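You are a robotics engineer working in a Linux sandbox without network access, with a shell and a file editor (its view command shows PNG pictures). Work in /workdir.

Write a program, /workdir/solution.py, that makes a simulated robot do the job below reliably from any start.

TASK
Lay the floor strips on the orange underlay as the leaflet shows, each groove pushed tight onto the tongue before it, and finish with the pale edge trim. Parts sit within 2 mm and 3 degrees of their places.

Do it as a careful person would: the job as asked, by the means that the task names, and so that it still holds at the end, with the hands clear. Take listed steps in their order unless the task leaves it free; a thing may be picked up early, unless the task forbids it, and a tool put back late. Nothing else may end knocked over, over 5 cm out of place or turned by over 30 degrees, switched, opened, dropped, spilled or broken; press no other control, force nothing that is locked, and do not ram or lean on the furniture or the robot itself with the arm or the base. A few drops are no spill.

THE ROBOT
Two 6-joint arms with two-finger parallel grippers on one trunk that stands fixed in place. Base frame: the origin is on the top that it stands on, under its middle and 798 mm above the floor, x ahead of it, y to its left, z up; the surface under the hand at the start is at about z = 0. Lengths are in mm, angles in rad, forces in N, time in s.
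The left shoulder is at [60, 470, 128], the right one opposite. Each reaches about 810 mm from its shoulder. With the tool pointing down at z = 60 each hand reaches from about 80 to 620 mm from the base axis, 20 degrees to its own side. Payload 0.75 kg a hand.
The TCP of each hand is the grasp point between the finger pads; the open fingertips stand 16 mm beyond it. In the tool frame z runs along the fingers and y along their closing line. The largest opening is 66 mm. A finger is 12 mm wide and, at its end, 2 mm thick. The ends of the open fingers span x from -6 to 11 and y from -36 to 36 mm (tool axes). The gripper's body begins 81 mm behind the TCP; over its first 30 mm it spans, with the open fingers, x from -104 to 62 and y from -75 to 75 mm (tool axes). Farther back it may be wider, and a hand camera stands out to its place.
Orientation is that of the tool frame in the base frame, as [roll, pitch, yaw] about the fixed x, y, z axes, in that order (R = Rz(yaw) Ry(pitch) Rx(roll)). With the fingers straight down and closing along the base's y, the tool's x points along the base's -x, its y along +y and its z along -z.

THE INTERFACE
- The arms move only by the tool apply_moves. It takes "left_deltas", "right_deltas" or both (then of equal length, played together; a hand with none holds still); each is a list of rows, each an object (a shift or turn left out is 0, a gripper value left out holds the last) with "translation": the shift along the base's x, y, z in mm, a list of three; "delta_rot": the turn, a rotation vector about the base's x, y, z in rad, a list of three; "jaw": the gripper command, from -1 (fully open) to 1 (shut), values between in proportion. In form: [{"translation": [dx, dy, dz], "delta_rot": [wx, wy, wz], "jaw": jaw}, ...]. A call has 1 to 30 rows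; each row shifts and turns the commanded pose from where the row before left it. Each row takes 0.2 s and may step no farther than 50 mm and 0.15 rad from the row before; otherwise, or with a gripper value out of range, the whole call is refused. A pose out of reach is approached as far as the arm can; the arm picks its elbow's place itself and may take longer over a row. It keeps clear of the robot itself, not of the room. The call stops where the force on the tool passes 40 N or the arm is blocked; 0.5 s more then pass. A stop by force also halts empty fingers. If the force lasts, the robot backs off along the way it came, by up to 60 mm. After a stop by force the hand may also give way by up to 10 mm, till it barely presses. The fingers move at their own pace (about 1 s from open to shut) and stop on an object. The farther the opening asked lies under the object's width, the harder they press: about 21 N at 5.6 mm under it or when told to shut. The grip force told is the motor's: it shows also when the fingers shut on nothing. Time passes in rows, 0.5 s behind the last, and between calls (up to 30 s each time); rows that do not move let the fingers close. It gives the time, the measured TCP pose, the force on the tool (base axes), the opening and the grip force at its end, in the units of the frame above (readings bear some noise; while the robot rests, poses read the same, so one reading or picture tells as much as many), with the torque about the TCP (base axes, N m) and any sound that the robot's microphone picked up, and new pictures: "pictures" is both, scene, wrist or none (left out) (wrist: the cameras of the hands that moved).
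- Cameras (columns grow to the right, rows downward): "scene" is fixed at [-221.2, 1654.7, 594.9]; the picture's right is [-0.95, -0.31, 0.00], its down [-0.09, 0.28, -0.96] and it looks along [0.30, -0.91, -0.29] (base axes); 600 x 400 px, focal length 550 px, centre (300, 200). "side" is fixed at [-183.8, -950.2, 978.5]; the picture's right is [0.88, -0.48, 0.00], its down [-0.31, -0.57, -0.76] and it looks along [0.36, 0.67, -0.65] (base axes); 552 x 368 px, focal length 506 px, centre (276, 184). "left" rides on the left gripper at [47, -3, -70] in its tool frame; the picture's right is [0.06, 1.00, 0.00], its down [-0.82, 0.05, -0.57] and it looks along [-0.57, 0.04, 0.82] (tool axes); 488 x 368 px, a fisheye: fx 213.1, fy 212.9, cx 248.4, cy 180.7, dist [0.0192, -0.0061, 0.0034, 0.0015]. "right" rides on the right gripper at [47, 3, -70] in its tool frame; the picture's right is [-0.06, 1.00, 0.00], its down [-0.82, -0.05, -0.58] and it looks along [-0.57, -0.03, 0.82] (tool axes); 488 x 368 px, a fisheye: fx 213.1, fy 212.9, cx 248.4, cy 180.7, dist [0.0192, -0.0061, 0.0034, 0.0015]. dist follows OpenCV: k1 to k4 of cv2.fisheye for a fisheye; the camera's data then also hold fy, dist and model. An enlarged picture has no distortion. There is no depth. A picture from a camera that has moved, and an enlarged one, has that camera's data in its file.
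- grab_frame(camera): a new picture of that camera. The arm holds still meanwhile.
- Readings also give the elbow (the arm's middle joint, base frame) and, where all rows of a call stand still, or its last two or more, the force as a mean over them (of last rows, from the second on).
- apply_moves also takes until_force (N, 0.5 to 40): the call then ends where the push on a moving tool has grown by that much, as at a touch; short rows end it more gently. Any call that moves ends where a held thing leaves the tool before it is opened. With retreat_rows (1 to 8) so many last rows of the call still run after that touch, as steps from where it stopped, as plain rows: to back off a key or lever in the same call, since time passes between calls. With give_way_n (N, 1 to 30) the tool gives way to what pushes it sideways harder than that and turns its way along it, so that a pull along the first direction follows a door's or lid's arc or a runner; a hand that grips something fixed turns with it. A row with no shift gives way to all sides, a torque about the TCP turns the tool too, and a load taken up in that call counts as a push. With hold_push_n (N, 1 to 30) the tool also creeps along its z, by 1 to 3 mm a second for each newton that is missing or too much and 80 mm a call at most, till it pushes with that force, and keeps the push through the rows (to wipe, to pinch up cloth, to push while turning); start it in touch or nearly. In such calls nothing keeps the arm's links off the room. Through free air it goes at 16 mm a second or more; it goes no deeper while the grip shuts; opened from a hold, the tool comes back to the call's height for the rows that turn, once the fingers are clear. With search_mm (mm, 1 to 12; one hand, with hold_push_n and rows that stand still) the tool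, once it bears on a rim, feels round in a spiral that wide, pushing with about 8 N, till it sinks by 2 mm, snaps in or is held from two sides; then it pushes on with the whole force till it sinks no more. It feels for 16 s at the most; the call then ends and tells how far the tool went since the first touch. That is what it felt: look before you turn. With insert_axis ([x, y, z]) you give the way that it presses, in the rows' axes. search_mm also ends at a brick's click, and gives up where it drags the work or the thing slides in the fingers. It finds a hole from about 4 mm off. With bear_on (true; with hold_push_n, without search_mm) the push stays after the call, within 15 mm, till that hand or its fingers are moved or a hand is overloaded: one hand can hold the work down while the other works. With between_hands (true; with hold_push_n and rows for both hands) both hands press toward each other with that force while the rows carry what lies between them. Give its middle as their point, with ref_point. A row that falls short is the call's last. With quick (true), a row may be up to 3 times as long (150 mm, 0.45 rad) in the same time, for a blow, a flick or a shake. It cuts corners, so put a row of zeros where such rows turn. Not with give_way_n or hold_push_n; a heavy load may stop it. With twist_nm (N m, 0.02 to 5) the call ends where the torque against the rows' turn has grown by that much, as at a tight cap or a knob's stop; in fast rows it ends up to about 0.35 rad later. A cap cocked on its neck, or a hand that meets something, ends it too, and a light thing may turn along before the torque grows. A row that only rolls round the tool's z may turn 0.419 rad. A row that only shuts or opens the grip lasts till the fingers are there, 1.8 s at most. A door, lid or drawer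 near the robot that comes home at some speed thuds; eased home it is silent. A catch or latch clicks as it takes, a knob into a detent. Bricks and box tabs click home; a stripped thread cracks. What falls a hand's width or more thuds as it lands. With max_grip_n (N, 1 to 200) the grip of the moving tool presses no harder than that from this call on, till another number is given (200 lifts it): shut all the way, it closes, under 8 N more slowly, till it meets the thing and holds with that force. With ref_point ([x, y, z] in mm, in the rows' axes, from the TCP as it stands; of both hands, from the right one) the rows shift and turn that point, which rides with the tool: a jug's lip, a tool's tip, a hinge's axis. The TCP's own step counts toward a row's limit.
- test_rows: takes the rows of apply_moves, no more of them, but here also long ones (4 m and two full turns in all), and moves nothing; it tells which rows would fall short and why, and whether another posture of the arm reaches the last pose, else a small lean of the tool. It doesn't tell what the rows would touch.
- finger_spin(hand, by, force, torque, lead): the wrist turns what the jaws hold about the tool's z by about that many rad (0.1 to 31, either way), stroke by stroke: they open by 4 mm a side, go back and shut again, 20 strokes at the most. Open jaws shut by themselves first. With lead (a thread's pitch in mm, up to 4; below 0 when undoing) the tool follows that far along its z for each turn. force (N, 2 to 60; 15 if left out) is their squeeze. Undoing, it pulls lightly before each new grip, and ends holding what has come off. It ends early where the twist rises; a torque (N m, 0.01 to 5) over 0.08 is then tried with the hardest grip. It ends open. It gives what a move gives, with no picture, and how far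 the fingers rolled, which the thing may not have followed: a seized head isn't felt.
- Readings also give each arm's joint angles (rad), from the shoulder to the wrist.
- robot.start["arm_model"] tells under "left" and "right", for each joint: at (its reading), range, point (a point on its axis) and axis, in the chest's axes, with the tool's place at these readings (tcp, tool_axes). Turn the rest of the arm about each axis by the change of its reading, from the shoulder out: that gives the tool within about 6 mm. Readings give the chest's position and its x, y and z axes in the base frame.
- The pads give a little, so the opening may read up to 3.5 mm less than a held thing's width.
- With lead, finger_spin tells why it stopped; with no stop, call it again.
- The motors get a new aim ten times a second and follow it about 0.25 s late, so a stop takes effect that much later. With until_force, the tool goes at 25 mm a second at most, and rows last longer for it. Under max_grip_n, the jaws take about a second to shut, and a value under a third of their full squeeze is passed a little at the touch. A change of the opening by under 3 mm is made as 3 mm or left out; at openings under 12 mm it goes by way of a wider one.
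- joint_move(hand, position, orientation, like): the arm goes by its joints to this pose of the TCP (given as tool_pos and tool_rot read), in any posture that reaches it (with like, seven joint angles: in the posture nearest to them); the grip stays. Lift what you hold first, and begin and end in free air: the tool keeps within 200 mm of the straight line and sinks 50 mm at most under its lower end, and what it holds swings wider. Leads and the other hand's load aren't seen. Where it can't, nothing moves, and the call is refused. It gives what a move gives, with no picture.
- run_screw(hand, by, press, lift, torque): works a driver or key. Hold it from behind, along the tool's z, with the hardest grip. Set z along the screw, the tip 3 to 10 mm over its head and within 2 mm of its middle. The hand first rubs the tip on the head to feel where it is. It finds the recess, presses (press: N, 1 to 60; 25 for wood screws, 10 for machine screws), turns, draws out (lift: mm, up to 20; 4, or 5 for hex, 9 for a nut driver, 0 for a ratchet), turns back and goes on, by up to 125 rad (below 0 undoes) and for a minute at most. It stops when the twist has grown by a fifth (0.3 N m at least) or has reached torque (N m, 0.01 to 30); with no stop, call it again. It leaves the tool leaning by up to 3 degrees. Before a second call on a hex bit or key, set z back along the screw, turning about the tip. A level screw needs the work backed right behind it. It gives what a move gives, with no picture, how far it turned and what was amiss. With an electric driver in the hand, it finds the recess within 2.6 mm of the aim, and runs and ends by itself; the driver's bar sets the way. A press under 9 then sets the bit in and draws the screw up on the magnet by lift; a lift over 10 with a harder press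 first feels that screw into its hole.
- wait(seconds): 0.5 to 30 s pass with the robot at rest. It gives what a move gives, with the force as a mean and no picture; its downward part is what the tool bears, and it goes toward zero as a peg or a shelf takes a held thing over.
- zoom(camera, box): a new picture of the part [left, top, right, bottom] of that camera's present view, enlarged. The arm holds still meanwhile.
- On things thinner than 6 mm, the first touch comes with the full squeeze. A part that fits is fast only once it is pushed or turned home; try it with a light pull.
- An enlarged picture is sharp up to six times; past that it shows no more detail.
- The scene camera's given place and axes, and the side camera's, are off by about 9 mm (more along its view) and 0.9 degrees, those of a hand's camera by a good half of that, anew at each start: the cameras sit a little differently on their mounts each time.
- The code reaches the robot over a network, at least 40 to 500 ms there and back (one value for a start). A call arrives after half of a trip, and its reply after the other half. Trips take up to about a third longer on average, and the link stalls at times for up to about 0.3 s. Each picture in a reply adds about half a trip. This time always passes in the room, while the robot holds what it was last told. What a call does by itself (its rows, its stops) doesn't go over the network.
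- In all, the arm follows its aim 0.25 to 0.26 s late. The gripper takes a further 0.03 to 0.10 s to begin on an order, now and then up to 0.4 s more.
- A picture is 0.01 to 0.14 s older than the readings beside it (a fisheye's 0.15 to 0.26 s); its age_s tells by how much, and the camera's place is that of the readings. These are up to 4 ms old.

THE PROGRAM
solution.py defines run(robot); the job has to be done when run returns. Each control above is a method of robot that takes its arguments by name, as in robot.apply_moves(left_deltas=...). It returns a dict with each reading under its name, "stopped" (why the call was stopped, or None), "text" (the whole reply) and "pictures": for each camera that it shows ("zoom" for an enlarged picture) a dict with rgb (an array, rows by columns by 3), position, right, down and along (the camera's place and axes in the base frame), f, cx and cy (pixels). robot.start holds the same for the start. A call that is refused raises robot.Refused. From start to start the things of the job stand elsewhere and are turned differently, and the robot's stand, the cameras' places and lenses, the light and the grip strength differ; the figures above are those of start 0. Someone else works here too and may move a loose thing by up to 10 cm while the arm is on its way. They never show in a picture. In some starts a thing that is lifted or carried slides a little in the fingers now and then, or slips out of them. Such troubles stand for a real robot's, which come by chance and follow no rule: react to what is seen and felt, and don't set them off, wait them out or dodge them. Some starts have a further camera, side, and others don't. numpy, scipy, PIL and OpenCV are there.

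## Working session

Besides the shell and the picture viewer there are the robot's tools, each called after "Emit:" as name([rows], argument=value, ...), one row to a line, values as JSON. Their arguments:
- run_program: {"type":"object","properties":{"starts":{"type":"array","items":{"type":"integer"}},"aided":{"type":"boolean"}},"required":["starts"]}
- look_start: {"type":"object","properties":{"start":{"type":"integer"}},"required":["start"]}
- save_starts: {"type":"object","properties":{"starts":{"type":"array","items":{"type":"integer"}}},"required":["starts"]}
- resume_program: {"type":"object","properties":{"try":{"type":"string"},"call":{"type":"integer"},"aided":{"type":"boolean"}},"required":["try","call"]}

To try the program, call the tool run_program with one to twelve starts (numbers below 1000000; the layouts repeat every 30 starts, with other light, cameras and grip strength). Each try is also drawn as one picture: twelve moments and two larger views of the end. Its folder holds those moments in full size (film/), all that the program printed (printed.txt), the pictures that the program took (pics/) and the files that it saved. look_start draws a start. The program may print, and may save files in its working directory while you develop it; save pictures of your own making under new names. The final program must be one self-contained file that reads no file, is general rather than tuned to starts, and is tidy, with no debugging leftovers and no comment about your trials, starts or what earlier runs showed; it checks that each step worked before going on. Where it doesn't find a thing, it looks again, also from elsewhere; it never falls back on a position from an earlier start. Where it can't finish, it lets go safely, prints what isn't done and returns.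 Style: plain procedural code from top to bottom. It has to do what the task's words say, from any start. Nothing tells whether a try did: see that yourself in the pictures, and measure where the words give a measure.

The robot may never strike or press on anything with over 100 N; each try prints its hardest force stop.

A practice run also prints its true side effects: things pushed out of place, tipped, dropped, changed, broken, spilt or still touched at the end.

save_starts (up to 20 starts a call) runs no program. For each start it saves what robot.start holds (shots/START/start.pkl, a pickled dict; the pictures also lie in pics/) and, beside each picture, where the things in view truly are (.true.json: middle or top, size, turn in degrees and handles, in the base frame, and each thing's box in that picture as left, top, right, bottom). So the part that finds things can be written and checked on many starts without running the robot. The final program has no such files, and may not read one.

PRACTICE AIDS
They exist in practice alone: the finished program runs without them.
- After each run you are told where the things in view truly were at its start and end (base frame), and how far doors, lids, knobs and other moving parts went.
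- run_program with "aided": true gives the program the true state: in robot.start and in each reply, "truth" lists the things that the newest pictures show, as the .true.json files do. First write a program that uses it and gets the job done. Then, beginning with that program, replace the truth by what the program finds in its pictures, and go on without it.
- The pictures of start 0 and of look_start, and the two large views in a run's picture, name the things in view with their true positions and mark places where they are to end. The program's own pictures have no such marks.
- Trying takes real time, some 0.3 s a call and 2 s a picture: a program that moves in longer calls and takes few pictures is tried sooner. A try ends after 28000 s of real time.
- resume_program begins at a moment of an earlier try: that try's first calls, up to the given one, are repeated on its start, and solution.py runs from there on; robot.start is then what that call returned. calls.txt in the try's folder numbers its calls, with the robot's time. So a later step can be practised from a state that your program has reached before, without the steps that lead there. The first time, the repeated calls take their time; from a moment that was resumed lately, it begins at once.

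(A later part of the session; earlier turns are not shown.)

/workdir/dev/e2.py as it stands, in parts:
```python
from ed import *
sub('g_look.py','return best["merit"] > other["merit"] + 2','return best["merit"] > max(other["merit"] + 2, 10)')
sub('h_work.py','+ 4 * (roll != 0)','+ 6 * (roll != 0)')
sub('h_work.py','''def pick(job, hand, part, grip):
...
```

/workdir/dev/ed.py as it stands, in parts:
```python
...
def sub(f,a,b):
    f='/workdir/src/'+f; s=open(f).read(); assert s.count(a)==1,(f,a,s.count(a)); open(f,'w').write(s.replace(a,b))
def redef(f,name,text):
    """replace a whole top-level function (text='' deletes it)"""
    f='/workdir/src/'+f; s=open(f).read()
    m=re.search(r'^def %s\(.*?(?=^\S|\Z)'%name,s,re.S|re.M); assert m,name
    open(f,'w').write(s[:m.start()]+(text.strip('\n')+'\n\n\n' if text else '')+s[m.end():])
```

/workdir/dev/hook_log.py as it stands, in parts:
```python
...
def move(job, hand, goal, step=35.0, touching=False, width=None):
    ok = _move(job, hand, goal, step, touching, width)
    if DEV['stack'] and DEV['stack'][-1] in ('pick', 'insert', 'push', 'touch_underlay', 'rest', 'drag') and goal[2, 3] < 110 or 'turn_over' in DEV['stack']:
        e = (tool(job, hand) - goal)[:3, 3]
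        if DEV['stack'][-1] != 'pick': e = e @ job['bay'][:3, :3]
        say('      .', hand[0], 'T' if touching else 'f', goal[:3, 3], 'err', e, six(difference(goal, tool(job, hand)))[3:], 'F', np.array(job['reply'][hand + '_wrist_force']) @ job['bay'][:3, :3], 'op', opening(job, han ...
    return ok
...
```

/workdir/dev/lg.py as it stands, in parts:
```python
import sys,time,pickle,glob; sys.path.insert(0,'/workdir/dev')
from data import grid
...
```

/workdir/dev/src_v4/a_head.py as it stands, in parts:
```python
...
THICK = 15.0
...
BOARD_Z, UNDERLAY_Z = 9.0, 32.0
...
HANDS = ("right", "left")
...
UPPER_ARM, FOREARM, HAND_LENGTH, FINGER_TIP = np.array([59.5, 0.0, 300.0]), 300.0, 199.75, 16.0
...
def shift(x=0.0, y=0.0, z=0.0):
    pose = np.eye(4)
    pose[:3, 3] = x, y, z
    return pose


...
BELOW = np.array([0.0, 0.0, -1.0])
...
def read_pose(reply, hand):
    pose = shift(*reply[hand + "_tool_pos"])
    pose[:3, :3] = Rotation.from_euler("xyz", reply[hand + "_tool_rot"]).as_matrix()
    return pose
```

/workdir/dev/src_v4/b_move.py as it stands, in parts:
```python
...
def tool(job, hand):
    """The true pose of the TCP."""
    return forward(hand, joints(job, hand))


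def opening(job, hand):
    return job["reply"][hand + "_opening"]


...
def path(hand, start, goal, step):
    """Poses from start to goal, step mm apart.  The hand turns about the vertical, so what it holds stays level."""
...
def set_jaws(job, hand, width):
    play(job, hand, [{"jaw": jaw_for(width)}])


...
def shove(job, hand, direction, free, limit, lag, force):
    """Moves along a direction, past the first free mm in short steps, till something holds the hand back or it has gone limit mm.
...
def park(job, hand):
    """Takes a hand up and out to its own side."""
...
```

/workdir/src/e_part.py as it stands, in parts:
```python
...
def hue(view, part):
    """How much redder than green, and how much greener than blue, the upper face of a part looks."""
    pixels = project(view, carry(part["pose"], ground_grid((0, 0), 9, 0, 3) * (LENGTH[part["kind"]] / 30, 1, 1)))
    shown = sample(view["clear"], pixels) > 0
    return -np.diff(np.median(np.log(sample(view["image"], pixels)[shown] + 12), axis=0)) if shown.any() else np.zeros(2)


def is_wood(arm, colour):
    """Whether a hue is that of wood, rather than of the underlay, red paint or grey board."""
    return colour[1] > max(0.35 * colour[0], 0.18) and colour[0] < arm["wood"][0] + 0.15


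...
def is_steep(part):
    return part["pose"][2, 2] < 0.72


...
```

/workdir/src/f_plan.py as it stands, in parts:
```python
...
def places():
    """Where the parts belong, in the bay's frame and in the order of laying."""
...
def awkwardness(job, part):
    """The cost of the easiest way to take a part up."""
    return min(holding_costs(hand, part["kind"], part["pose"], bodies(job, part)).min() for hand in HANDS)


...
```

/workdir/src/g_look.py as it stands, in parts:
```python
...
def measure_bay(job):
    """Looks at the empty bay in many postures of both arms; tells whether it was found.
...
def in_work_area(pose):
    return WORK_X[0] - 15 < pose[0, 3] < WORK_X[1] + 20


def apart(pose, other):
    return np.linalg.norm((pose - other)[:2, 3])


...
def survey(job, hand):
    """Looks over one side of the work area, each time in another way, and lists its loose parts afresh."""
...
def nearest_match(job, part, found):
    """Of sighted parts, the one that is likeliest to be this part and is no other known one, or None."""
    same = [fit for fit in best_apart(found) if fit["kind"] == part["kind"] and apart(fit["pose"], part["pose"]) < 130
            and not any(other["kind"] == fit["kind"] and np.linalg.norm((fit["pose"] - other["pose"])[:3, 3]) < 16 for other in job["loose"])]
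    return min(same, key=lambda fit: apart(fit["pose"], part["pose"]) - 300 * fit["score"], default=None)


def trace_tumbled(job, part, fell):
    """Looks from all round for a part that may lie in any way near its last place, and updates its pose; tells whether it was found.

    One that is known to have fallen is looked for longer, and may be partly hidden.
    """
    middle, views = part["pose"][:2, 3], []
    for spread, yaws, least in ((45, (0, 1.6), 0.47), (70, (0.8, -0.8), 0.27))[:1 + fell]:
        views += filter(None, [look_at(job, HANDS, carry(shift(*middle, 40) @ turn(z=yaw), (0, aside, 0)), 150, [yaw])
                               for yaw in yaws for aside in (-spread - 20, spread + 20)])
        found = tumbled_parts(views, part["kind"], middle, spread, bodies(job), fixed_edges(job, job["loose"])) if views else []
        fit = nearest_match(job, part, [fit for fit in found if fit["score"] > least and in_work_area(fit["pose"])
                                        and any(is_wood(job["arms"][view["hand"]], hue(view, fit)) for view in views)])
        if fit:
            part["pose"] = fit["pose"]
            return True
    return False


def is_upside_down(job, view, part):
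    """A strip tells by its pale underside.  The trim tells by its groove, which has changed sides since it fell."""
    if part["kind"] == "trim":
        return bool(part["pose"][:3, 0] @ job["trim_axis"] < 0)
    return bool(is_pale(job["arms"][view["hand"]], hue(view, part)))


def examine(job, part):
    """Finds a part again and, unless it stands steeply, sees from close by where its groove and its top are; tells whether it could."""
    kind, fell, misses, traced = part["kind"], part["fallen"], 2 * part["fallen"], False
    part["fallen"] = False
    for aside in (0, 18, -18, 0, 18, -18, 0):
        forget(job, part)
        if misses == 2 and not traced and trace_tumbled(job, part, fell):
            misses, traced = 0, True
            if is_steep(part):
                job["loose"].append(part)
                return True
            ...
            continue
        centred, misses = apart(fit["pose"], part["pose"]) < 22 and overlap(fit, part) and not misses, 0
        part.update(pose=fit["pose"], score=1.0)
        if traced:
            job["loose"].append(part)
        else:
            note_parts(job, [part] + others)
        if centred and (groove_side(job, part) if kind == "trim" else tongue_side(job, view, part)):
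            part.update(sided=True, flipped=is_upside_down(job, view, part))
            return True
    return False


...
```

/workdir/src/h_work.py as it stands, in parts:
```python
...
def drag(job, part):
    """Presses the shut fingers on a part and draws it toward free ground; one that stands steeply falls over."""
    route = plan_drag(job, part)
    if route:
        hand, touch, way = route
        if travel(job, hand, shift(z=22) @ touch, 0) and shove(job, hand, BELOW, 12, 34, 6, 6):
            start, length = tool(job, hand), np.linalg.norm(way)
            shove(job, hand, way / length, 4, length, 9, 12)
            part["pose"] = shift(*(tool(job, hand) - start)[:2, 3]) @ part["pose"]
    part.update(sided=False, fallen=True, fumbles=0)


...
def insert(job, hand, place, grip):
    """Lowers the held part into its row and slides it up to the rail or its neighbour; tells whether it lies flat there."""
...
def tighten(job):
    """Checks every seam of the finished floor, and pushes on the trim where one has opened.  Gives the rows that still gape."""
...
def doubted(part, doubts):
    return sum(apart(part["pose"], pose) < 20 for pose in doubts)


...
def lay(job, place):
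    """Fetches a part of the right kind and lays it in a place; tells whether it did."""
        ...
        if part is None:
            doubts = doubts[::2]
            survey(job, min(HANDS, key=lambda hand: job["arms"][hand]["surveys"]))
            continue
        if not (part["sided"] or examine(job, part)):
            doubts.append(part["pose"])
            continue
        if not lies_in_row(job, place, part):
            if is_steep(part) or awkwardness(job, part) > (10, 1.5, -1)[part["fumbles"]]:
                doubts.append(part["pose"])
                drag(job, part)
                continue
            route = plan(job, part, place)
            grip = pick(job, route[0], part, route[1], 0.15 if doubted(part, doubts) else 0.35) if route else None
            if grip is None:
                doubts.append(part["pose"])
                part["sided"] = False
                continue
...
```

```bash
cd /workdir; for s in 334 341 346; do echo == $s; grep -E "EVENT|FOUND|LOST|tumbled |turn_over|  drag|plan_drag|STOP|pick .*None|insert.*False|hover.*None|seam_gap.*None|look_back.*False|END" runs/027_start$s/out.txt | cut -c1-190 | tail -28; done
```

```text
== 334
t1474   trace_tumbled {long [92.4 -52.8 15.5 y-75] s1.00} True -> True #952 v261 cpu5
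t1484    FOUND [ 93.2 -52.4  12.6] tilt 1 flipped awk 999 | true [93.0, -48.0, 8.0] y-76 tilt 180
t1484   plan_drag {long [93.4 -52.3 20.1 y-75] s1.00} -> None #955 v263 cpu0
t1484  drag {long [93.4 -52.3 20.1 y-75] s1.00} -> None #955 v263 cpu0
t1497    tumbled 1.01(94,-52,16 t2) 0.39(197,-56,38 t89)
t1497   trace_tumbled {long [93.4 -52.3 20.1 y-75] s1.00} True -> True #965 v268 cpu5
t1508    FOUND [ 93.6 -53.   12.5] tilt 1 flipped awk 999 | true [93.0, -48.0, 8.0] y-76 tilt 180
t1508   plan_drag {long [93.8 -53.0 20.0 y-75] s1.00} -> None #968 v270 cpu0
t1508  drag {long [93.8 -53.0 20.0 y-75] s1.00} -> None #968 v270 cpu0
t1595    FOUND [ 91.6 -52.6  11.8] tilt 1 flipped awk 999 | true [93.0, -48.0, 8.0] y-76 tilt 180
t1595   plan_drag {long [91.7 -52.4 19.3 y-75] s1.00} -> None #1001 v286 cpu0
t1595  drag {long [91.7 -52.4 19.3 y-75] s1.00} -> None #1001 v286 cpu0
t1610    tumbled 0.96(94,-52,18 t5) 0.37(137,-37,16 t2) 0.34(-61,-100,36 t33) 0.32(47,-47,29 t17)
t1610   trace_tumbled {long [91.7 -52.4 19.3 y-75] s1.00} True -> True #1011 v291 cpu6
t1621    FOUND [ 93.3 -52.8  11.8] tilt 2 flipped awk 999 | true [93.0, -48.0, 8.0] y-76 tilt 180
t1621   plan_drag {long [93.5 -52.9 19.3 y-76] s1.00} -> None #1014 v293 cpu0
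t1621  drag {long [93.5 -52.9 19.3 y-76] s1.00} -> None #1014 v293 cpu0
t1634    tumbled 0.89(94,-52,17 t8) 0.40(136,-37,16 t5) 0.34(49,-65,17 t2) 0.34(199,-55,36 t88)
t1634   trace_tumbled {long [93.5 -52.9 19.3 y-76] s1.00} True -> True #1024 v298 cpu6
t1646    FOUND [ 93.3 -52.7  12. ] tilt 1 flipped awk 999 | true [93.0, -48.0, 8.0] y-76 tilt 180
t1646   plan_drag {long [93.6 -52.7 19.5 y-75] s1.00} -> None #1027 v300 cpu0
t1646  drag {long [93.6 -52.7 19.5 y-75] s1.00} -> None #1027 v300 cpu0
t1658    tumbled 0.94(93,-51,20 t5) 0.34(196,-61,42 t89)
t1658   trace_tumbled {long [93.6 -52.7 19.5 y-75] s1.00} True -> True #1037 v305 cpu5
t1670    FOUND [ 93.5 -52.6  12.8] tilt 1 flipped awk 999 | true [93.0, -48.0, 8.0] y-76 tilt 180
t1670   plan_drag {long [93.7 -52.7 20.3 y-76] s1.00} -> None #1040 v307 cpu0
t1670  drag {long [93.7 -52.7 20.3 y-76] s1.00} -> None #1040 v307 cpu0
t1709 END cpu 375.397888084
== 341
t1669    FOUND [394.1 130.1  25.7] tilt 27  awk 12 | true [399.0, 129.0, 25.0] y-176 tilt 27
t1669   plan_drag {short [393.9 133.6 32.3 y-176] s1.00} -> (left [393.9 133.6 48.3 y4] [-2.2 29.9  0. ]) #859 v206 cpu0
t1702  drag {short [393.9 133.6 32.3 y-176] s1.00} -> None #883 v206 cpu0
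t1726    tumbled 0.84(394,131,28 t25) 0.28(318,64,63 t12) 0.27(337,121,46 t15) 0.24(389,68,57 t5)
t1726   trace_tumbled {short [392.6 164.9 32.3 y-176] s1.00} True -> True #896 v211 cpu5
t1771    LOST [394.3 130.5  25.7] tilt 26  awk 12 | true [399.0, 129.0, 25.0] y-176 tilt 27
t1805    tumbled 0.38(221,375,28 t25) 0.31(203,254,49 t59) 0.28(310,425,23 t13) 0.28(163,317,25 t19)
t1805   trace_tumbled {short [166.5 375.9 39.9 y-178] s0.53} False -> False #927 v226 cpu5
t1823    LOST [166.5 376.   32.4] tilt 0  awk 0 | true [399.0, 129.0, 25.0] y-176 tilt 27
t1918    tumbled 0.62(394,132,25 t26) 0.26(360,172,28 t30) 0.23(324,135,36 t31) 0.21(278,183,39 t21)
t1918   trace_tumbled {short [378.5 115.6 62.2 y-177] s0.77} False -> True #961 v242 cpu5
t1952    LOST [394.4 131.2  26.7] tilt 25  awk 10 | true [399.0, 129.0, 25.0] y-176 tilt 27
t1987    tumbled 0.75(394,132,26 t25) 0.30(325,139,28 t24) 0.22(270,117,54 t11) 0.22(312,186,32 t14)
t1987   trace_tumbled {short [394.0 134.4 33.5 y4] s1.00} False -> True #988 v255 cpu5
t2021    LOST [394.9 131.1  26.8] tilt 25  awk 10 | true [399.0, 129.0, 25.0] y-176 tilt 27
t2213    tumbled 0.72(395,131,27 t28) 0.21(390,174,32 t11) 0.17(324,133,27 t12) 0.17(223,214,53 t79)
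t2213   trace_tumbled {short [391.7 129.2 43.5 y2] s0.67} False -> True #1059 v288 cpu5
t2246    LOST [394.4 130.3  26.1] tilt 27  awk 12 | true [399.0, 129.0, 25.0] y-176 tilt 27
t2293    tumbled 0.77(395,132,25 t26) 0.27(600,140,30 t39) 0.20(391,174,31 t11) 0.20(247,59,60 t4)
t2293   trace_tumbled {short [394.2 134.0 33.4 y4] s1.00} False -> True #1089 v303 cpu6
t2326    LOST [394.4 131.3  25.9] tilt 25  awk 11 | true [399.0, 129.0, 25.0] y-176 tilt 27
t2384    tumbled 0.72(395,131,28 t27) 0.25(326,110,69 t29) 0.21(248,58,68 t15) 0.20(391,175,35 t10)
t2384   trace_tumbled {short [394.2 134.3 31.1 y4] s1.00} False -> True #1120 v318 cpu5
t2398    LOST [395.  131.9  28.4] tilt 27  awk 11 | true [399.0, 129.0, 25.0] y-176 tilt 27
t2479    tumbled 0.77(395,132,24 t24) 0.22(326,109,53 t5) 0.22(271,117,54 t9) 0.21(255,46,54 t3)
t2479   trace_tumbled {short [393.3 136.1 40.0 y5] s0.82} False -> True #1152 v332 cpu5
t2511    LOST [394.4 130.3  26. ] tilt 27  awk 12 | true [399.0, 129.0, 25.0] y-176 tilt 27
t2517 END cpu 472.011184356
== 346
t1513  pick right {long [290.4 -332.4 10.4 y-179] s1.00} [2.4 -2.5 2.4 y-0] 0.35 -> None #852 v175 cpu0
t1610 EVENT drop long [0 0] [181.4 -58. ]
t1642    tumbled 0.88(286,-222,39 t18) 0.35(173,-183,22 t4) 0.27(327,-248,40 t17) 0.23(173,-320,30 t12)
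t1642   trace_tumbled {long [291.5 -214.8 40.0 y-107] s1.00} True -> True #931 v190 cpu5
t1650    FOUND [ 287.3 -221.9   39.6] tilt 16  awk 0 | true [287.0, -218.0, 38.0] y-114 tilt 17
t1712    FOUND [362.  144.8  43.8] tilt 41  awk 0 | true [357.0, 150.0, 41.0] y-88 tilt 42
t1837 EVENT drop long [0 0] [ 32.7 -48.7]
t1867    tumbled 0.64(300,-71,51 t15) 0.27(194,-55,24 t7) 0.25(126,-126,25 t6) 0.22(243,-24,43 t15)
t1867   trace_tumbled {long [303.7 -66.4 40.0 y66] s1.00} True -> True #1051 v215 cpu6
t1875    FOUND [300.4 -69.7  55.1] tilt 17  awk 0 | true [303.0, -68.0, 53.0] y67 tilt 16
t1998    tumbled 0.42(222,360,14 t1) 0.32(213,208,47 t61) 0.27(335,416,22 t13) 0.25(175,310,21 t17)
t1998   trace_tumbled {short [182.7 370.6 37.0 y175] s0.56} False -> False #1113 v232 cpu5
t2015    LOST [182.9 370.6  29.5] tilt 1  awk 0 | true [284.0, 77.0, 40.0] y-90 tilt 0
t2306    tumbled 0.42(399,138,37 t35) 0.16(337,141,36 t54) 0.10(255,69,69 t39) 0.09(457,160,42 t48)
t2306   trace_tumbled {short [398.4 136.4 40.3 y-89] s0.68} False -> False #1201 v273 cpu5
t2321    LOST [398.4 136.4  32.8] tilt 0  awk 0 | true [395.0, 143.0, 36.0] y-90 tilt 37
t2603    tumbled 0.42(398,138,40 t36) 0.20(337,141,34 t51) 0.17(399,204,34 t16) 0.15(227,233,48 t76)
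t2603   trace_tumbled {short [399.0 136.2 37.8 y-89] s0.67} False -> False #1289 v314 cpu5
t2619    LOST [398.9 136.1  30.3] tilt 0  awk 0 | true [395.0, 143.0, 36.0] y-90 tilt 37
t2904    tumbled 0.43(398,138,39 t36) 0.17(400,205,32 t14) 0.14(336,142,43 t28) 0.12(251,232,45 t71)
t2904   trace_tumbled {short [399.5 136.4 39.5 y-89] s0.74} False -> False #1377 v355 cpu6
t2921    LOST [399.5 136.4  32. ] tilt 0  awk 0 | true [395.0, 143.0, 36.0] y-90 tilt 37
t2936    STOP None ["left hand out of reach, approached as far as the arm can: row 13 (row 13: the arm would meet the robot's body; short by 13.0 mm and 0.052 rad)"] [170.2 359.3 100.8 y179]
t2938    STOP None ["left hand out of reach, approached as far as the arm can: row 1 (row 1: the arm would meet the robot's body; short by 8.0 mm and 0.035 rad)"] [168.5 363.0 106.1 y-179] o
t2958    tumbled 0.39(222,360,14 t3) 0.29(180,227,45 t68) 0.27(304,416,22 t14) 0.25(183,310,37 t67)
t2958   trace_tumbled {short [160.9 371.2 22.7 y-178] s0.49} False -> False #1397 v363 cpu5
t2976    LOST [160.8 371.2  15.2] tilt 0  awk 0 | true [284.0, 77.0, 40.0] y-90 tilt 0
t3035 END cpu 741.49667314
```

```bash
cd /workdir; cp -r src dev/src_v5; cat > /tmp/e1.py <<'EOF'
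import sys; sys.path.insert(0,'/workdir/dev')
from ed import *
sub('h_work.py','''            start, length = tool(job, hand), np.linalg.norm(way)
            shove(job, hand, way / length, 4, length, 9, 12)
''','''            start, length = tool(job, hand), np.linalg.norm(way)
            if move(job, hand, shift(z=-8) @ job["arms"][hand]["goal"], 4, touching=True):
                shove(job, hand, way / length, 4, length, 12, 15)
''')
sub('g_look.py','''        fit = nearest_match(job, part, [fit for fit in found if fit["score"] > least and in_work_area(fit["pose"])
                                        and any(is_wood(job["arms"][view["hand"]], hue(view, fit)) for view in views)])
''','''        found = [fit for fit in found if fit["score"] > least - 0.1 * (apart(fit["pose"], part["pose"]) < 15) and in_work_area(fit["pose"])]
        fit = nearest_match(job, part, [fit for fit in found if any(is_wood(job["arms"][view["hand"]], hue(view, fit)) for view in views)])
''')
sub('g_look.py','''    """Finds a part again and, unless it stands steeply, sees from close by where its groove and its top are; tells whether it could."""
''','''    """Finds a part again and sees from close by where its groove and its top are.

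    Tells whether it could, or else found that the part leans and has to be laid flat first.
    """
''')
sub('g_look.py','''            part.update(sided=True, flipped=is_upside_down(job, view, part))
            return True
    return False
''','''            part.update(sided=True, flipped=is_upside_down(job, view, part))
            return True
    return traced and not misses and part["pose"][2, 2] < 0.98
''')
sub('h_work.py','''            if is_steep(part) or awkwardness(job, part) > (10, 1.5, -1)[part["fumbles"]]:
''','''            if not part["sided"] or awkwardness(job, part) > (10 + 3 * doubted(part, doubts), 1.5, -1)[part["fumbles"]]:
''')
redef('h_work.py','run','''
def lay_floor(job):
    """Does the job as far as it can, and says what is amiss."""
    if not measure_bay(job):
        print("Not done: the sample bay was not found.")
        return
    for hand in HANDS[::-1]:
        survey(job, hand)
    for place in places():
        if not lay(job, place):
            return
        job["laid"].append(place)
    for row in tighten(job):
        print(f"Not done: the seam behind row {row} was not seen to be tight.")


def let_go(job, hand):
    """Lowers what a hand may still hold till it rests on something, and opens the fingers."""
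    if opening(job, hand) > THICK - 6 and job["reply"][hand + "_finger_force"] > 4:
        shove(job, hand, BELOW, 2, tool(job, hand)[2, 3] - BOARD_Z - FINGER_TIP, 3, 5)
        set_jaws(job, hand, 66)


def run(robot):
    job = {"robot": robot, "reply": robot.start, "bay": None, "loose": [], "laid": [], "trim_axis": np.zeros(3), "arms": {}}
    for hand in HANDS:
        job["arms"][hand] = {"hand": hand, "offsets": np.zeros(6), "mount_error": np.eye(4), "lead": np.zeros((2, 6)),
                             "command": read_pose(robot.start, hand), "goal": read_pose(robot.start, hand), "known": False,
                             "parked": False, "surveys": 0, "wood": np.array([0.41, 0.38])}
    try:
        lay_floor(job)
    except (robot.Refused, ValueError) as error:
        print("Not done: the work had to be broken off.", error)
    for place in places()[len(job["laid"]):]:
        print(f"Not done: the {place['kind']} part of row {place['row']} is not in its place.")
    for hand in HANDS:
        let_go(job, hand)
        park(job, hand)
''')
EOF
python3 /tmp/e1.py; python3 - <<'EOF'
import re
s=open('/workdir/src/h_work.py').read().rstrip('\n')+'\n'; open('/workdir/src/h_work.py','w').write(s)
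EOF
grep -n "is_steep" src/*.py; dev/build.sh dev/hook_log.py dev/hook_stress.py
```

```text
src/e_part.py:137:def is_steep(part):
src/f_plan.py:122:    if is_steep(part):
src/g_look.py:246:            if is_steep(part):
1727 solution.py
```

Emit:
run_program(starts=[338,341,346], aided=true)

```text
start 338: the program ran to its end; ended at 1936 s after 1104 calls; force stops 0; side effects: none; picture: runs/028_start338/film.png
truly, at the start (base frame, mm): sample bay middle [285.0, -24.0, 36.0], turned -5.0 degrees; long floor strip middle [290.0, -243.0, 17.0], turned -92.0 degrees; long floor strip middle [290.0, -323.0, 17.0], turned -89.0 degrees; short floor strip middle [295.0, 257.0, 17.0], turned -92.0 degrees; long floor strip middle [286.0, -454.0, 17.0], turned 152.0 degrees; short floor strip middle [337.0, 416.0, 13.0], turned -100.0 degrees; long floor strip middle [460.0, -243.0, 17.0], turned -89.0 degrees; long floor strip middle [460.0, -323.0, 17.0], turned -92.0 degrees; short floor strip middle [436.0, 252.0, 17.0], turned 176.0 degrees; long floor strip middle [516.0, -456.0, 17.0], turned -138.0 degrees; short floor strip middle [519.0, 245.0, 17.0], turned -136.0 degrees; pale edge trim middle [365.0, 175.0, 17.0], turned -90.0 degrees; grey work board middle [495.0, -30.0, 5.0], turned -90.0 degrees; leaflet middle [684.0, -30.0, 142.0], turned -90.0 degrees
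truly, at the end (base frame, mm): sample bay middle [285.0, -23.0, 36.0], turned -5.0 degrees; long floor strip middle [213.0, -39.0, 40.0], turned 85.0 degrees; long floor strip middle [361.0, 38.0, 40.0], turned 85.0 degrees; short floor strip middle [391.0, -10.0, 40.0], turned 85.0 degrees; long floor strip middle [278.0, -90.0, 40.0], turned 85.0 degrees; short floor strip middle [174.0, -81.0, 40.0], turned 85.0 degrees; long floor strip middle [286.0, -1.0, 40.0], turned 85.0 degrees; long floor strip middle [221.0, 51.0, 40.0], turned 85.0 degrees; short floor strip middle [182.0, 9.0, 40.0], turned 85.0 degrees; long floor strip middle [353.0, -52.0, 40.0], turned 85.0 degrees; short floor strip middle [384.0, -100.0, 40.0], turned 85.0 degrees; pale edge trim middle [275.0, -124.0, 40.0], turned 85.0 degrees

start 341: the program ran to its end; ended at 2528 s after 1500 calls; force stops 0; side effects: none; picture: runs/028_start341/film.png
truly, at the start (base frame, mm): sample bay middle [291.0, -36.0, 36.0], turned 4.0 degrees; long floor strip middle [290.0, -243.0, 17.0], turned -92.0 degrees; long floor strip middle [290.0, -323.0, 17.0], turned -88.0 degrees; short floor strip middle [295.0, 282.0, 17.0], turned -92.0 degrees; long floor strip middle [335.0, -462.0, 16.0], turned -162.0 degrees; short floor strip middle [435.0, 423.0, 13.0], turned -172.0 degrees; long floor strip middle [460.0, -243.0, 17.0], turned -88.0 degrees; long floor strip middle [460.0, -323.0, 17.0], turned -92.0 degrees; short floor strip middle [322.0, 414.0, 13.0], turned -101.0 degrees; long floor strip middle [478.0, -418.0, 17.0], turned 99.0 degrees; short floor strip middle [468.0, 288.0, 17.0], turned 150.0 degrees; pale edge trim middle [365.0, 175.0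, 17.0], turned -90.0 degrees; grey work board middle [495.0, -30.0, 5.0], turned -90.0 degrees; leaflet middle [684.0, -30.0, 142.0], turned -90.0 degrees
truly, at the end (base frame, mm): sample bay middle [293.0, -38.0, 36.0], turned 4.0 degrees; long floor strip middle [358.0, 33.0, 40.0], turned 94.0 degrees; long floor strip middle [218.0, 25.0, 40.0], turned 94.0 degrees; short floor strip middle [295.0, 282.0, 17.0], turned -92.0 degrees; long floor strip middle [365.0, -56.0, 40.0], turned 94.0 degrees; short floor strip middle [397.0, -9.0, 40.0], turned 94.0 degrees; long floor strip middle [290.0, -16.0, 40.0], turned 94.0 degrees; long floor strip middle [400.0, -194.0, 17.0], turned -85.0 degrees; short floor strip middle [329.0, 118.0, 29.0], turned -86.0 degrees; long floor strip middle [224.0, -66.0, 40.0], turned 93.0 degrees; short floor strip middle [186.0, -23.0, 40.0], turned 94.0 degrees; pale edge trim middle [365.0, 175.0, 17.0], turned -90.0 degrees
Not done: the short part of row 4 is not in its place.
Not done: the long part of row 4 is not in its place.
Not done: the short part of row 4 is not in its place.
Not done: the trim part of row 5 is not in its place.

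start 346: the program ran to its end; ended at 2310 s after 1279 calls; force stops 0; side effects: none; picture: runs/028_start346/film.png
truly, at the start (base frame, mm): sample bay middle [350.0, -30.0, 36.0], turned -90.0 degrees; long floor strip middle [290.0, -243.0, 17.0], turned -92.0 degrees; long floor strip middle [290.0, -323.0, 17.0], turned -89.0 degrees; short floor strip middle [502.0, 317.0, 17.0], turned 32.0 degrees; long floor strip middle [303.0, -472.0, 15.0], turned 59.0 degrees; short floor strip middle [295.0, 337.0, 17.0], turned -92.0 degrees; long floor strip middle [460.0, -243.0, 17.0], turned -89.0 degrees; long floor strip middle [460.0, -323.0, 17.0], turned -92.0 degrees; short floor strip middle [292.0, 460.0, 8.0], turned -56.0 degrees; long floor strip middle [458.0, -441.0, 17.0], turned -28.0 degrees; short floor strip middle [392.0, 400.0, 17.0], turned -21.0 degrees; pale edge trim middle [422.0, 218.0, 17.0], turned 88.0 degrees; grey work board middle [495.0, -30.0, 5.0], turned -90.0 degrees; leaflet middle [684.0, -30.0, 142.0], turned -90.0 degrees
truly, at the end (base frame, mm): sample bay middle [351.0, -29.0, 36.0], turned -90.0 degrees; long floor strip middle [329.0, 42.0, 40.0], turned 0.0 degrees; long floor strip middle [419.0, 40.0, 40.0], turned 0.0 degrees; short floor strip middle [374.0, -134.0, 40.0], turned 0.0 degrees; long floor strip middle [284.0, -28.0, 40.0], turned 0.0 degrees; short floor strip middle [284.0, 77.0, 40.0], turned 0.0 degrees; long floor strip middle [329.0, -98.0, 40.0], turned 0.0 degrees; long floor strip middle [419.0, -100.0, 40.0], turned 0.0 degrees; short floor strip middle [374.0, 77.0, 40.0], turned 0.0 degrees; long floor strip middle [374.0, -28.0, 40.0], turned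 0.0 degrees; short floor strip middle [284.0, -133.0, 40.0], turned 0.0 degrees; pale edge trim middle [250.0, -28.0, 40.0], turned 0.0 degrees
```

```bash
cd /workdir; for s in 341; do echo == $s; grep -E "EVENT|FOUND|LOST|tumbled |turn_over|  drag|plan_drag|STOP|pick .*None|insert.*False|hover.*None|seam_gap.*None|look_back.*False|END" runs/028_start$s/out.txt | cut -c1-190 | tail -48; done; grep -c "  drag" runs/028_start*/out.txt; grep -E "FOUND|  drag" runs/028_start338/out.txt | cut -c1-150
```

```text
== 341
t1921   plan_drag {short [325.3 126.6 36.3 y3] s1.00} -> (left [325.3 126.6 52.3 y-177] [ 0.3 40.   0. ]) #1117 v194 cpu0
t1969  drag {short [325.3 126.6 36.3 y3] s1.00} -> None #1149 v194 cpu0
t1991    tumbled 0.89(326,120,30 t49) 0.27(258,217,23 t13) 0.26(434,218,24 t13) 0.25(259,168,27 t25)
t1991   trace_tumbled {short [324.9 167.0 36.3 y3] s1.00} True -> True #1162 v199 cpu5
t1991    FOUND [326.4 120.8  30.8] tilt 49  awk 13 | true [329.0, 119.0, 29.0] y-176 tilt 50
t1991   plan_drag {short [325.9 126.5 35.7 y4] s1.00} -> (left [326.9 110.2 64.4 y-86] [-3.4 39.9  0. ]) #1162 v199 cpu0
t2030  drag {short [325.9 126.5 35.7 y4] s1.00} -> None #1188 v199 cpu0
t2052    tumbled 0.96(326,121,32 t47) 0.26(257,169,25 t19) 0.26(258,216,25 t15) 0.24(458,217,26 t15)
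t2052   trace_tumbled {short [323.6 169.3 35.7 y4] s1.00} True -> True #1201 v204 cpu5
t2052    FOUND [326.  121.1  32.2] tilt 47  awk 13 | true [329.0, 119.0, 29.0] y-176 tilt 49
t2052   plan_drag {short [326.0 126.6 37.2 y3] s1.00} -> (left [327.4 110.0 65.3 y-87] [-0.2 40.   0. ]) #1201 v204 cpu0
t2091  drag {short [326.0 126.6 37.2 y3] s1.00} -> None #1227 v204 cpu0
t2114    tumbled 0.96(325,120,31 t47) 0.26(265,217,23 t16) 0.25(264,168,27 t19) 0.24(443,217,25 t13)
t2114   trace_tumbled {short [325.8 168.3 37.2 y3] s1.00} True -> True #1240 v209 cpu6
t2114    FOUND [325.8 120.5  31.3] tilt 47  awk 13 | true [329.0, 119.0, 29.0] y-176 tilt 49
t2114   plan_drag {short [325.9 126.0 36.4 y3] s1.00} -> (left [327.6 109.3 64.2 y-87] [ 0.7 40.   0. ]) #1240 v209 cpu0
t2151  drag {short [325.9 126.0 36.4 y3] s1.00} -> None #1264 v209 cpu0
t2174    tumbled 0.93(325,121,33 t47) 0.26(469,219,22 t14) 0.24(260,217,23 t12) 0.24(259,168,28 t19)
t2174   trace_tumbled {short [328.6 168.0 36.4 y3] s1.00} True -> True #1277 v214 cpu5
t2174    FOUND [325.9 121.   33.5] tilt 47  awk 12 | true [329.0, 119.0, 29.0] y-176 tilt 49
t2174   plan_drag {short [325.4 126.5 38.6 y5] s1.00} -> (left [326.7 109.7 66.5 y-85] [-4.1 39.8  0. ]) #1277 v214 cpu0
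t2211  drag {short [325.4 126.5 38.6 y5] s1.00} -> None #1302 v214 cpu0
t2234    tumbled 0.96(326,120,32 t48) 0.25(463,217,27 t13) 0.24(258,169,25 t25) 0.23(258,216,25 t13)
t2234   trace_tumbled {short [321.1 167.8 38.6 y5] s1.00} True -> True #1315 v219 cpu6
t2234    FOUND [326.8 120.6  32.3] tilt 48  awk 12 | true [329.0, 119.0, 29.0] y-176 tilt 48
t2234   plan_drag {short [326.6 126.2 37.3 y-177] s1.00} -> (left [327.6 109.7 65.7 y-87] [-1.7 40.   0. ]) #1315 v219 cpu0
t2272  drag {short [326.6 126.2 37.3 y-177] s1.00} -> None #1340 v219 cpu0
t2295    tumbled 0.91(327,120,32 t47) 0.25(286,217,23 t13) 0.24(448,218,24 t15) 0.23(257,169,25 t24)
t2295   trace_tumbled {short [324.2 167.4 37.3 y-177] s1.00} True -> True #1353 v224 cpu5
t2295    FOUND [327.1 121.   32.7] tilt 47  awk 12 | true [329.0, 118.0, 29.0] y-176 tilt 48
t2295   plan_drag {short [326.8 126.5 37.8 y4] s1.00} -> (left [328.1 109.7 65.6 y-86] [-2.3 39.9  0. ]) #1353 v224 cpu0
t2332  drag {short [326.8 126.5 37.8 y4] s1.00} -> None #1378 v224 cpu0
t2355    tumbled 0.92(327,120,32 t47) 0.27(266,216,25 t15) 0.26(464,218,22 t12) 0.26(259,169,25 t25)
t2355   trace_tumbled {short [325.9 169.4 37.8 y4] s1.00} True -> True #1391 v229 cpu6
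t2355    FOUND [327.4 120.8  32.2] tilt 47  awk 13 | true [329.0, 118.0, 29.0] y-176 tilt 48
t2355   plan_drag {short [327.3 126.3 37.3 y3] s1.00} -> (left [328.5 109.5 65.1 y-87] [-1. 40.  0.]) #1391 v229 cpu0
t2393  drag {short [327.3 126.3 37.3 y3] s1.00} -> None #1415 v229 cpu0
t2415    tumbled 0.87(326,120,33 t46) 0.27(464,218,24 t15) 0.26(261,217,23 t13) 0.24(267,168,28 t20)
t2415   trace_tumbled {short [327.4 168.6 37.3 y3] s1.00} True -> True #1428 v234 cpu6
t2415    FOUND [326.6 120.6  33.4] tilt 46  awk 12 | true [329.0, 118.0, 29.0] y-176 tilt 48
t2415   plan_drag {short [326.6 126.0 38.5 y3] s1.00} -> (left [328.6 109.2 66.2 y-87] [ 0.7 40.   0. ]) #1428 v234 cpu0
t2453  drag {short [326.6 126.0 38.5 y3] s1.00} -> None #1453 v234 cpu0
t2476    tumbled 0.95(326,120,30 t44) 0.28(465,218,24 t13) 0.25(261,216,27 t14) 0.24(257,168,27 t25)
t2476   trace_tumbled {short [325.4 166.8 38.5 y3] s1.00} True -> True #1466 v239 cpu5
t2476    FOUND [326.6 120.5  30.7] tilt 44  awk 13 | true [329.0, 118.0, 29.0] y-176 tilt 47
t2476   plan_drag {short [326.7 125.8 36.0 y3] s1.00} -> (left [326.7 125.8 52.0 y-177] [ 0.4 40.   0. ]) #1466 v239 cpu0
t2523  drag {short [326.7 125.8 36.0 y3] s1.00} -> None #1497 v239 cpu0
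t2527 END cpu 208.995368601
runs/028_start338/out.txt:5
runs/028_start341/out.txt:25
runs/028_start346/out.txt:6
t172    FOUND [216.7  40.1  55.8] tilt 12  awk 0 | true [211.0, 36.0, 55.0] y85 tilt 13
t302    FOUND [260.3  -5.6  41.8] tilt 1  awk 5 | true [253.0, -6.0, 40.0] y-183 tilt 0
t368  drag {long [260.7 -5.6 49.2 y176] s1.00} -> None #201 v45 cpu1
t397    FOUND [239.7 -25.4  40.8] tilt 0  awk 0 | true [232.0, -25.0, 40.0] y-183 tilt 0
t530    FOUND [416.2 144.5  22.8] tilt 21 flipped awk 13 | true [409.0, 143.0, 25.0] y-180 tilt 159
t567  drag {short [416.4 141.8 29.8 y180] s1.00} -> None #316 v66 cpu0
t597    FOUND [417.9 137.8  17.1] tilt 2 flipped awk 13 | true [411.0, 136.0, 17.0] y-176 tilt 180
t773    FOUND [294.    0.4  45.8] tilt 10  awk 0 | true [286.0, 0.0, 45.0] y-185 tilt 12
t907    FOUND [450.  139.1  32.4] tilt 0  awk 2 | true [442.0, 137.0, 32.0] y-186 tilt 0
t1088    FOUND [ 212.7 -139.3   40. ] tilt 2  awk 0 | true [203.0, -143.0, 40.0] y-97 tilt 0
t1152    FOUND [342.  418.4  13. ] tilt 11  awk 0 | true [337.0, 416.0, 13.0] y-190 tilt 13
t1242    FOUND [382.5 -91.6  51.1] tilt 18  awk 0 | true [375.0, -91.0, 49.0] y-204 tilt 17
t1368    FOUND [418.3 136.8  17.1] tilt 1 flipped awk 11 | true [411.0, 135.0, 17.0] y-176 tilt 180
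t1406  drag {short [418.2 137.0 24.6 y-176] s1.00} -> None #793 v158 cpu0
t1439    FOUND [444.  130.6  16.4] tilt 1 flipped awk 16 | true [437.0, 129.0, 17.0] y-176 tilt 180
t1480  drag {short [444.1 130.7 23.9 y-177] s1.00} -> None #837 v165 cpu0
t1513    FOUND [470.8 124.7  16.5] tilt 1 flipped awk 0 | true [464.0, 122.0, 17.0] y-179 tilt 180
t1566    FOUND [317.4 132.6  45.3] tilt 68 flipped awk 0 | true [308.0, 128.0, 44.0] y-114 tilt 110
t1609  drag {short [320.5 138.9 48.0 y70] s1.00} -> None #911 v178 cpu0
t1637    FOUND [335.6 179.1  31.5] tilt 1  awk 0 | true [327.0, 176.0, 32.0] y-103 tilt 0
t1842    FOUND [ 323.9 -168.    46.1] tilt 10  awk 0 | true [317.0, -172.0, 44.0] y71 tilt 11
```

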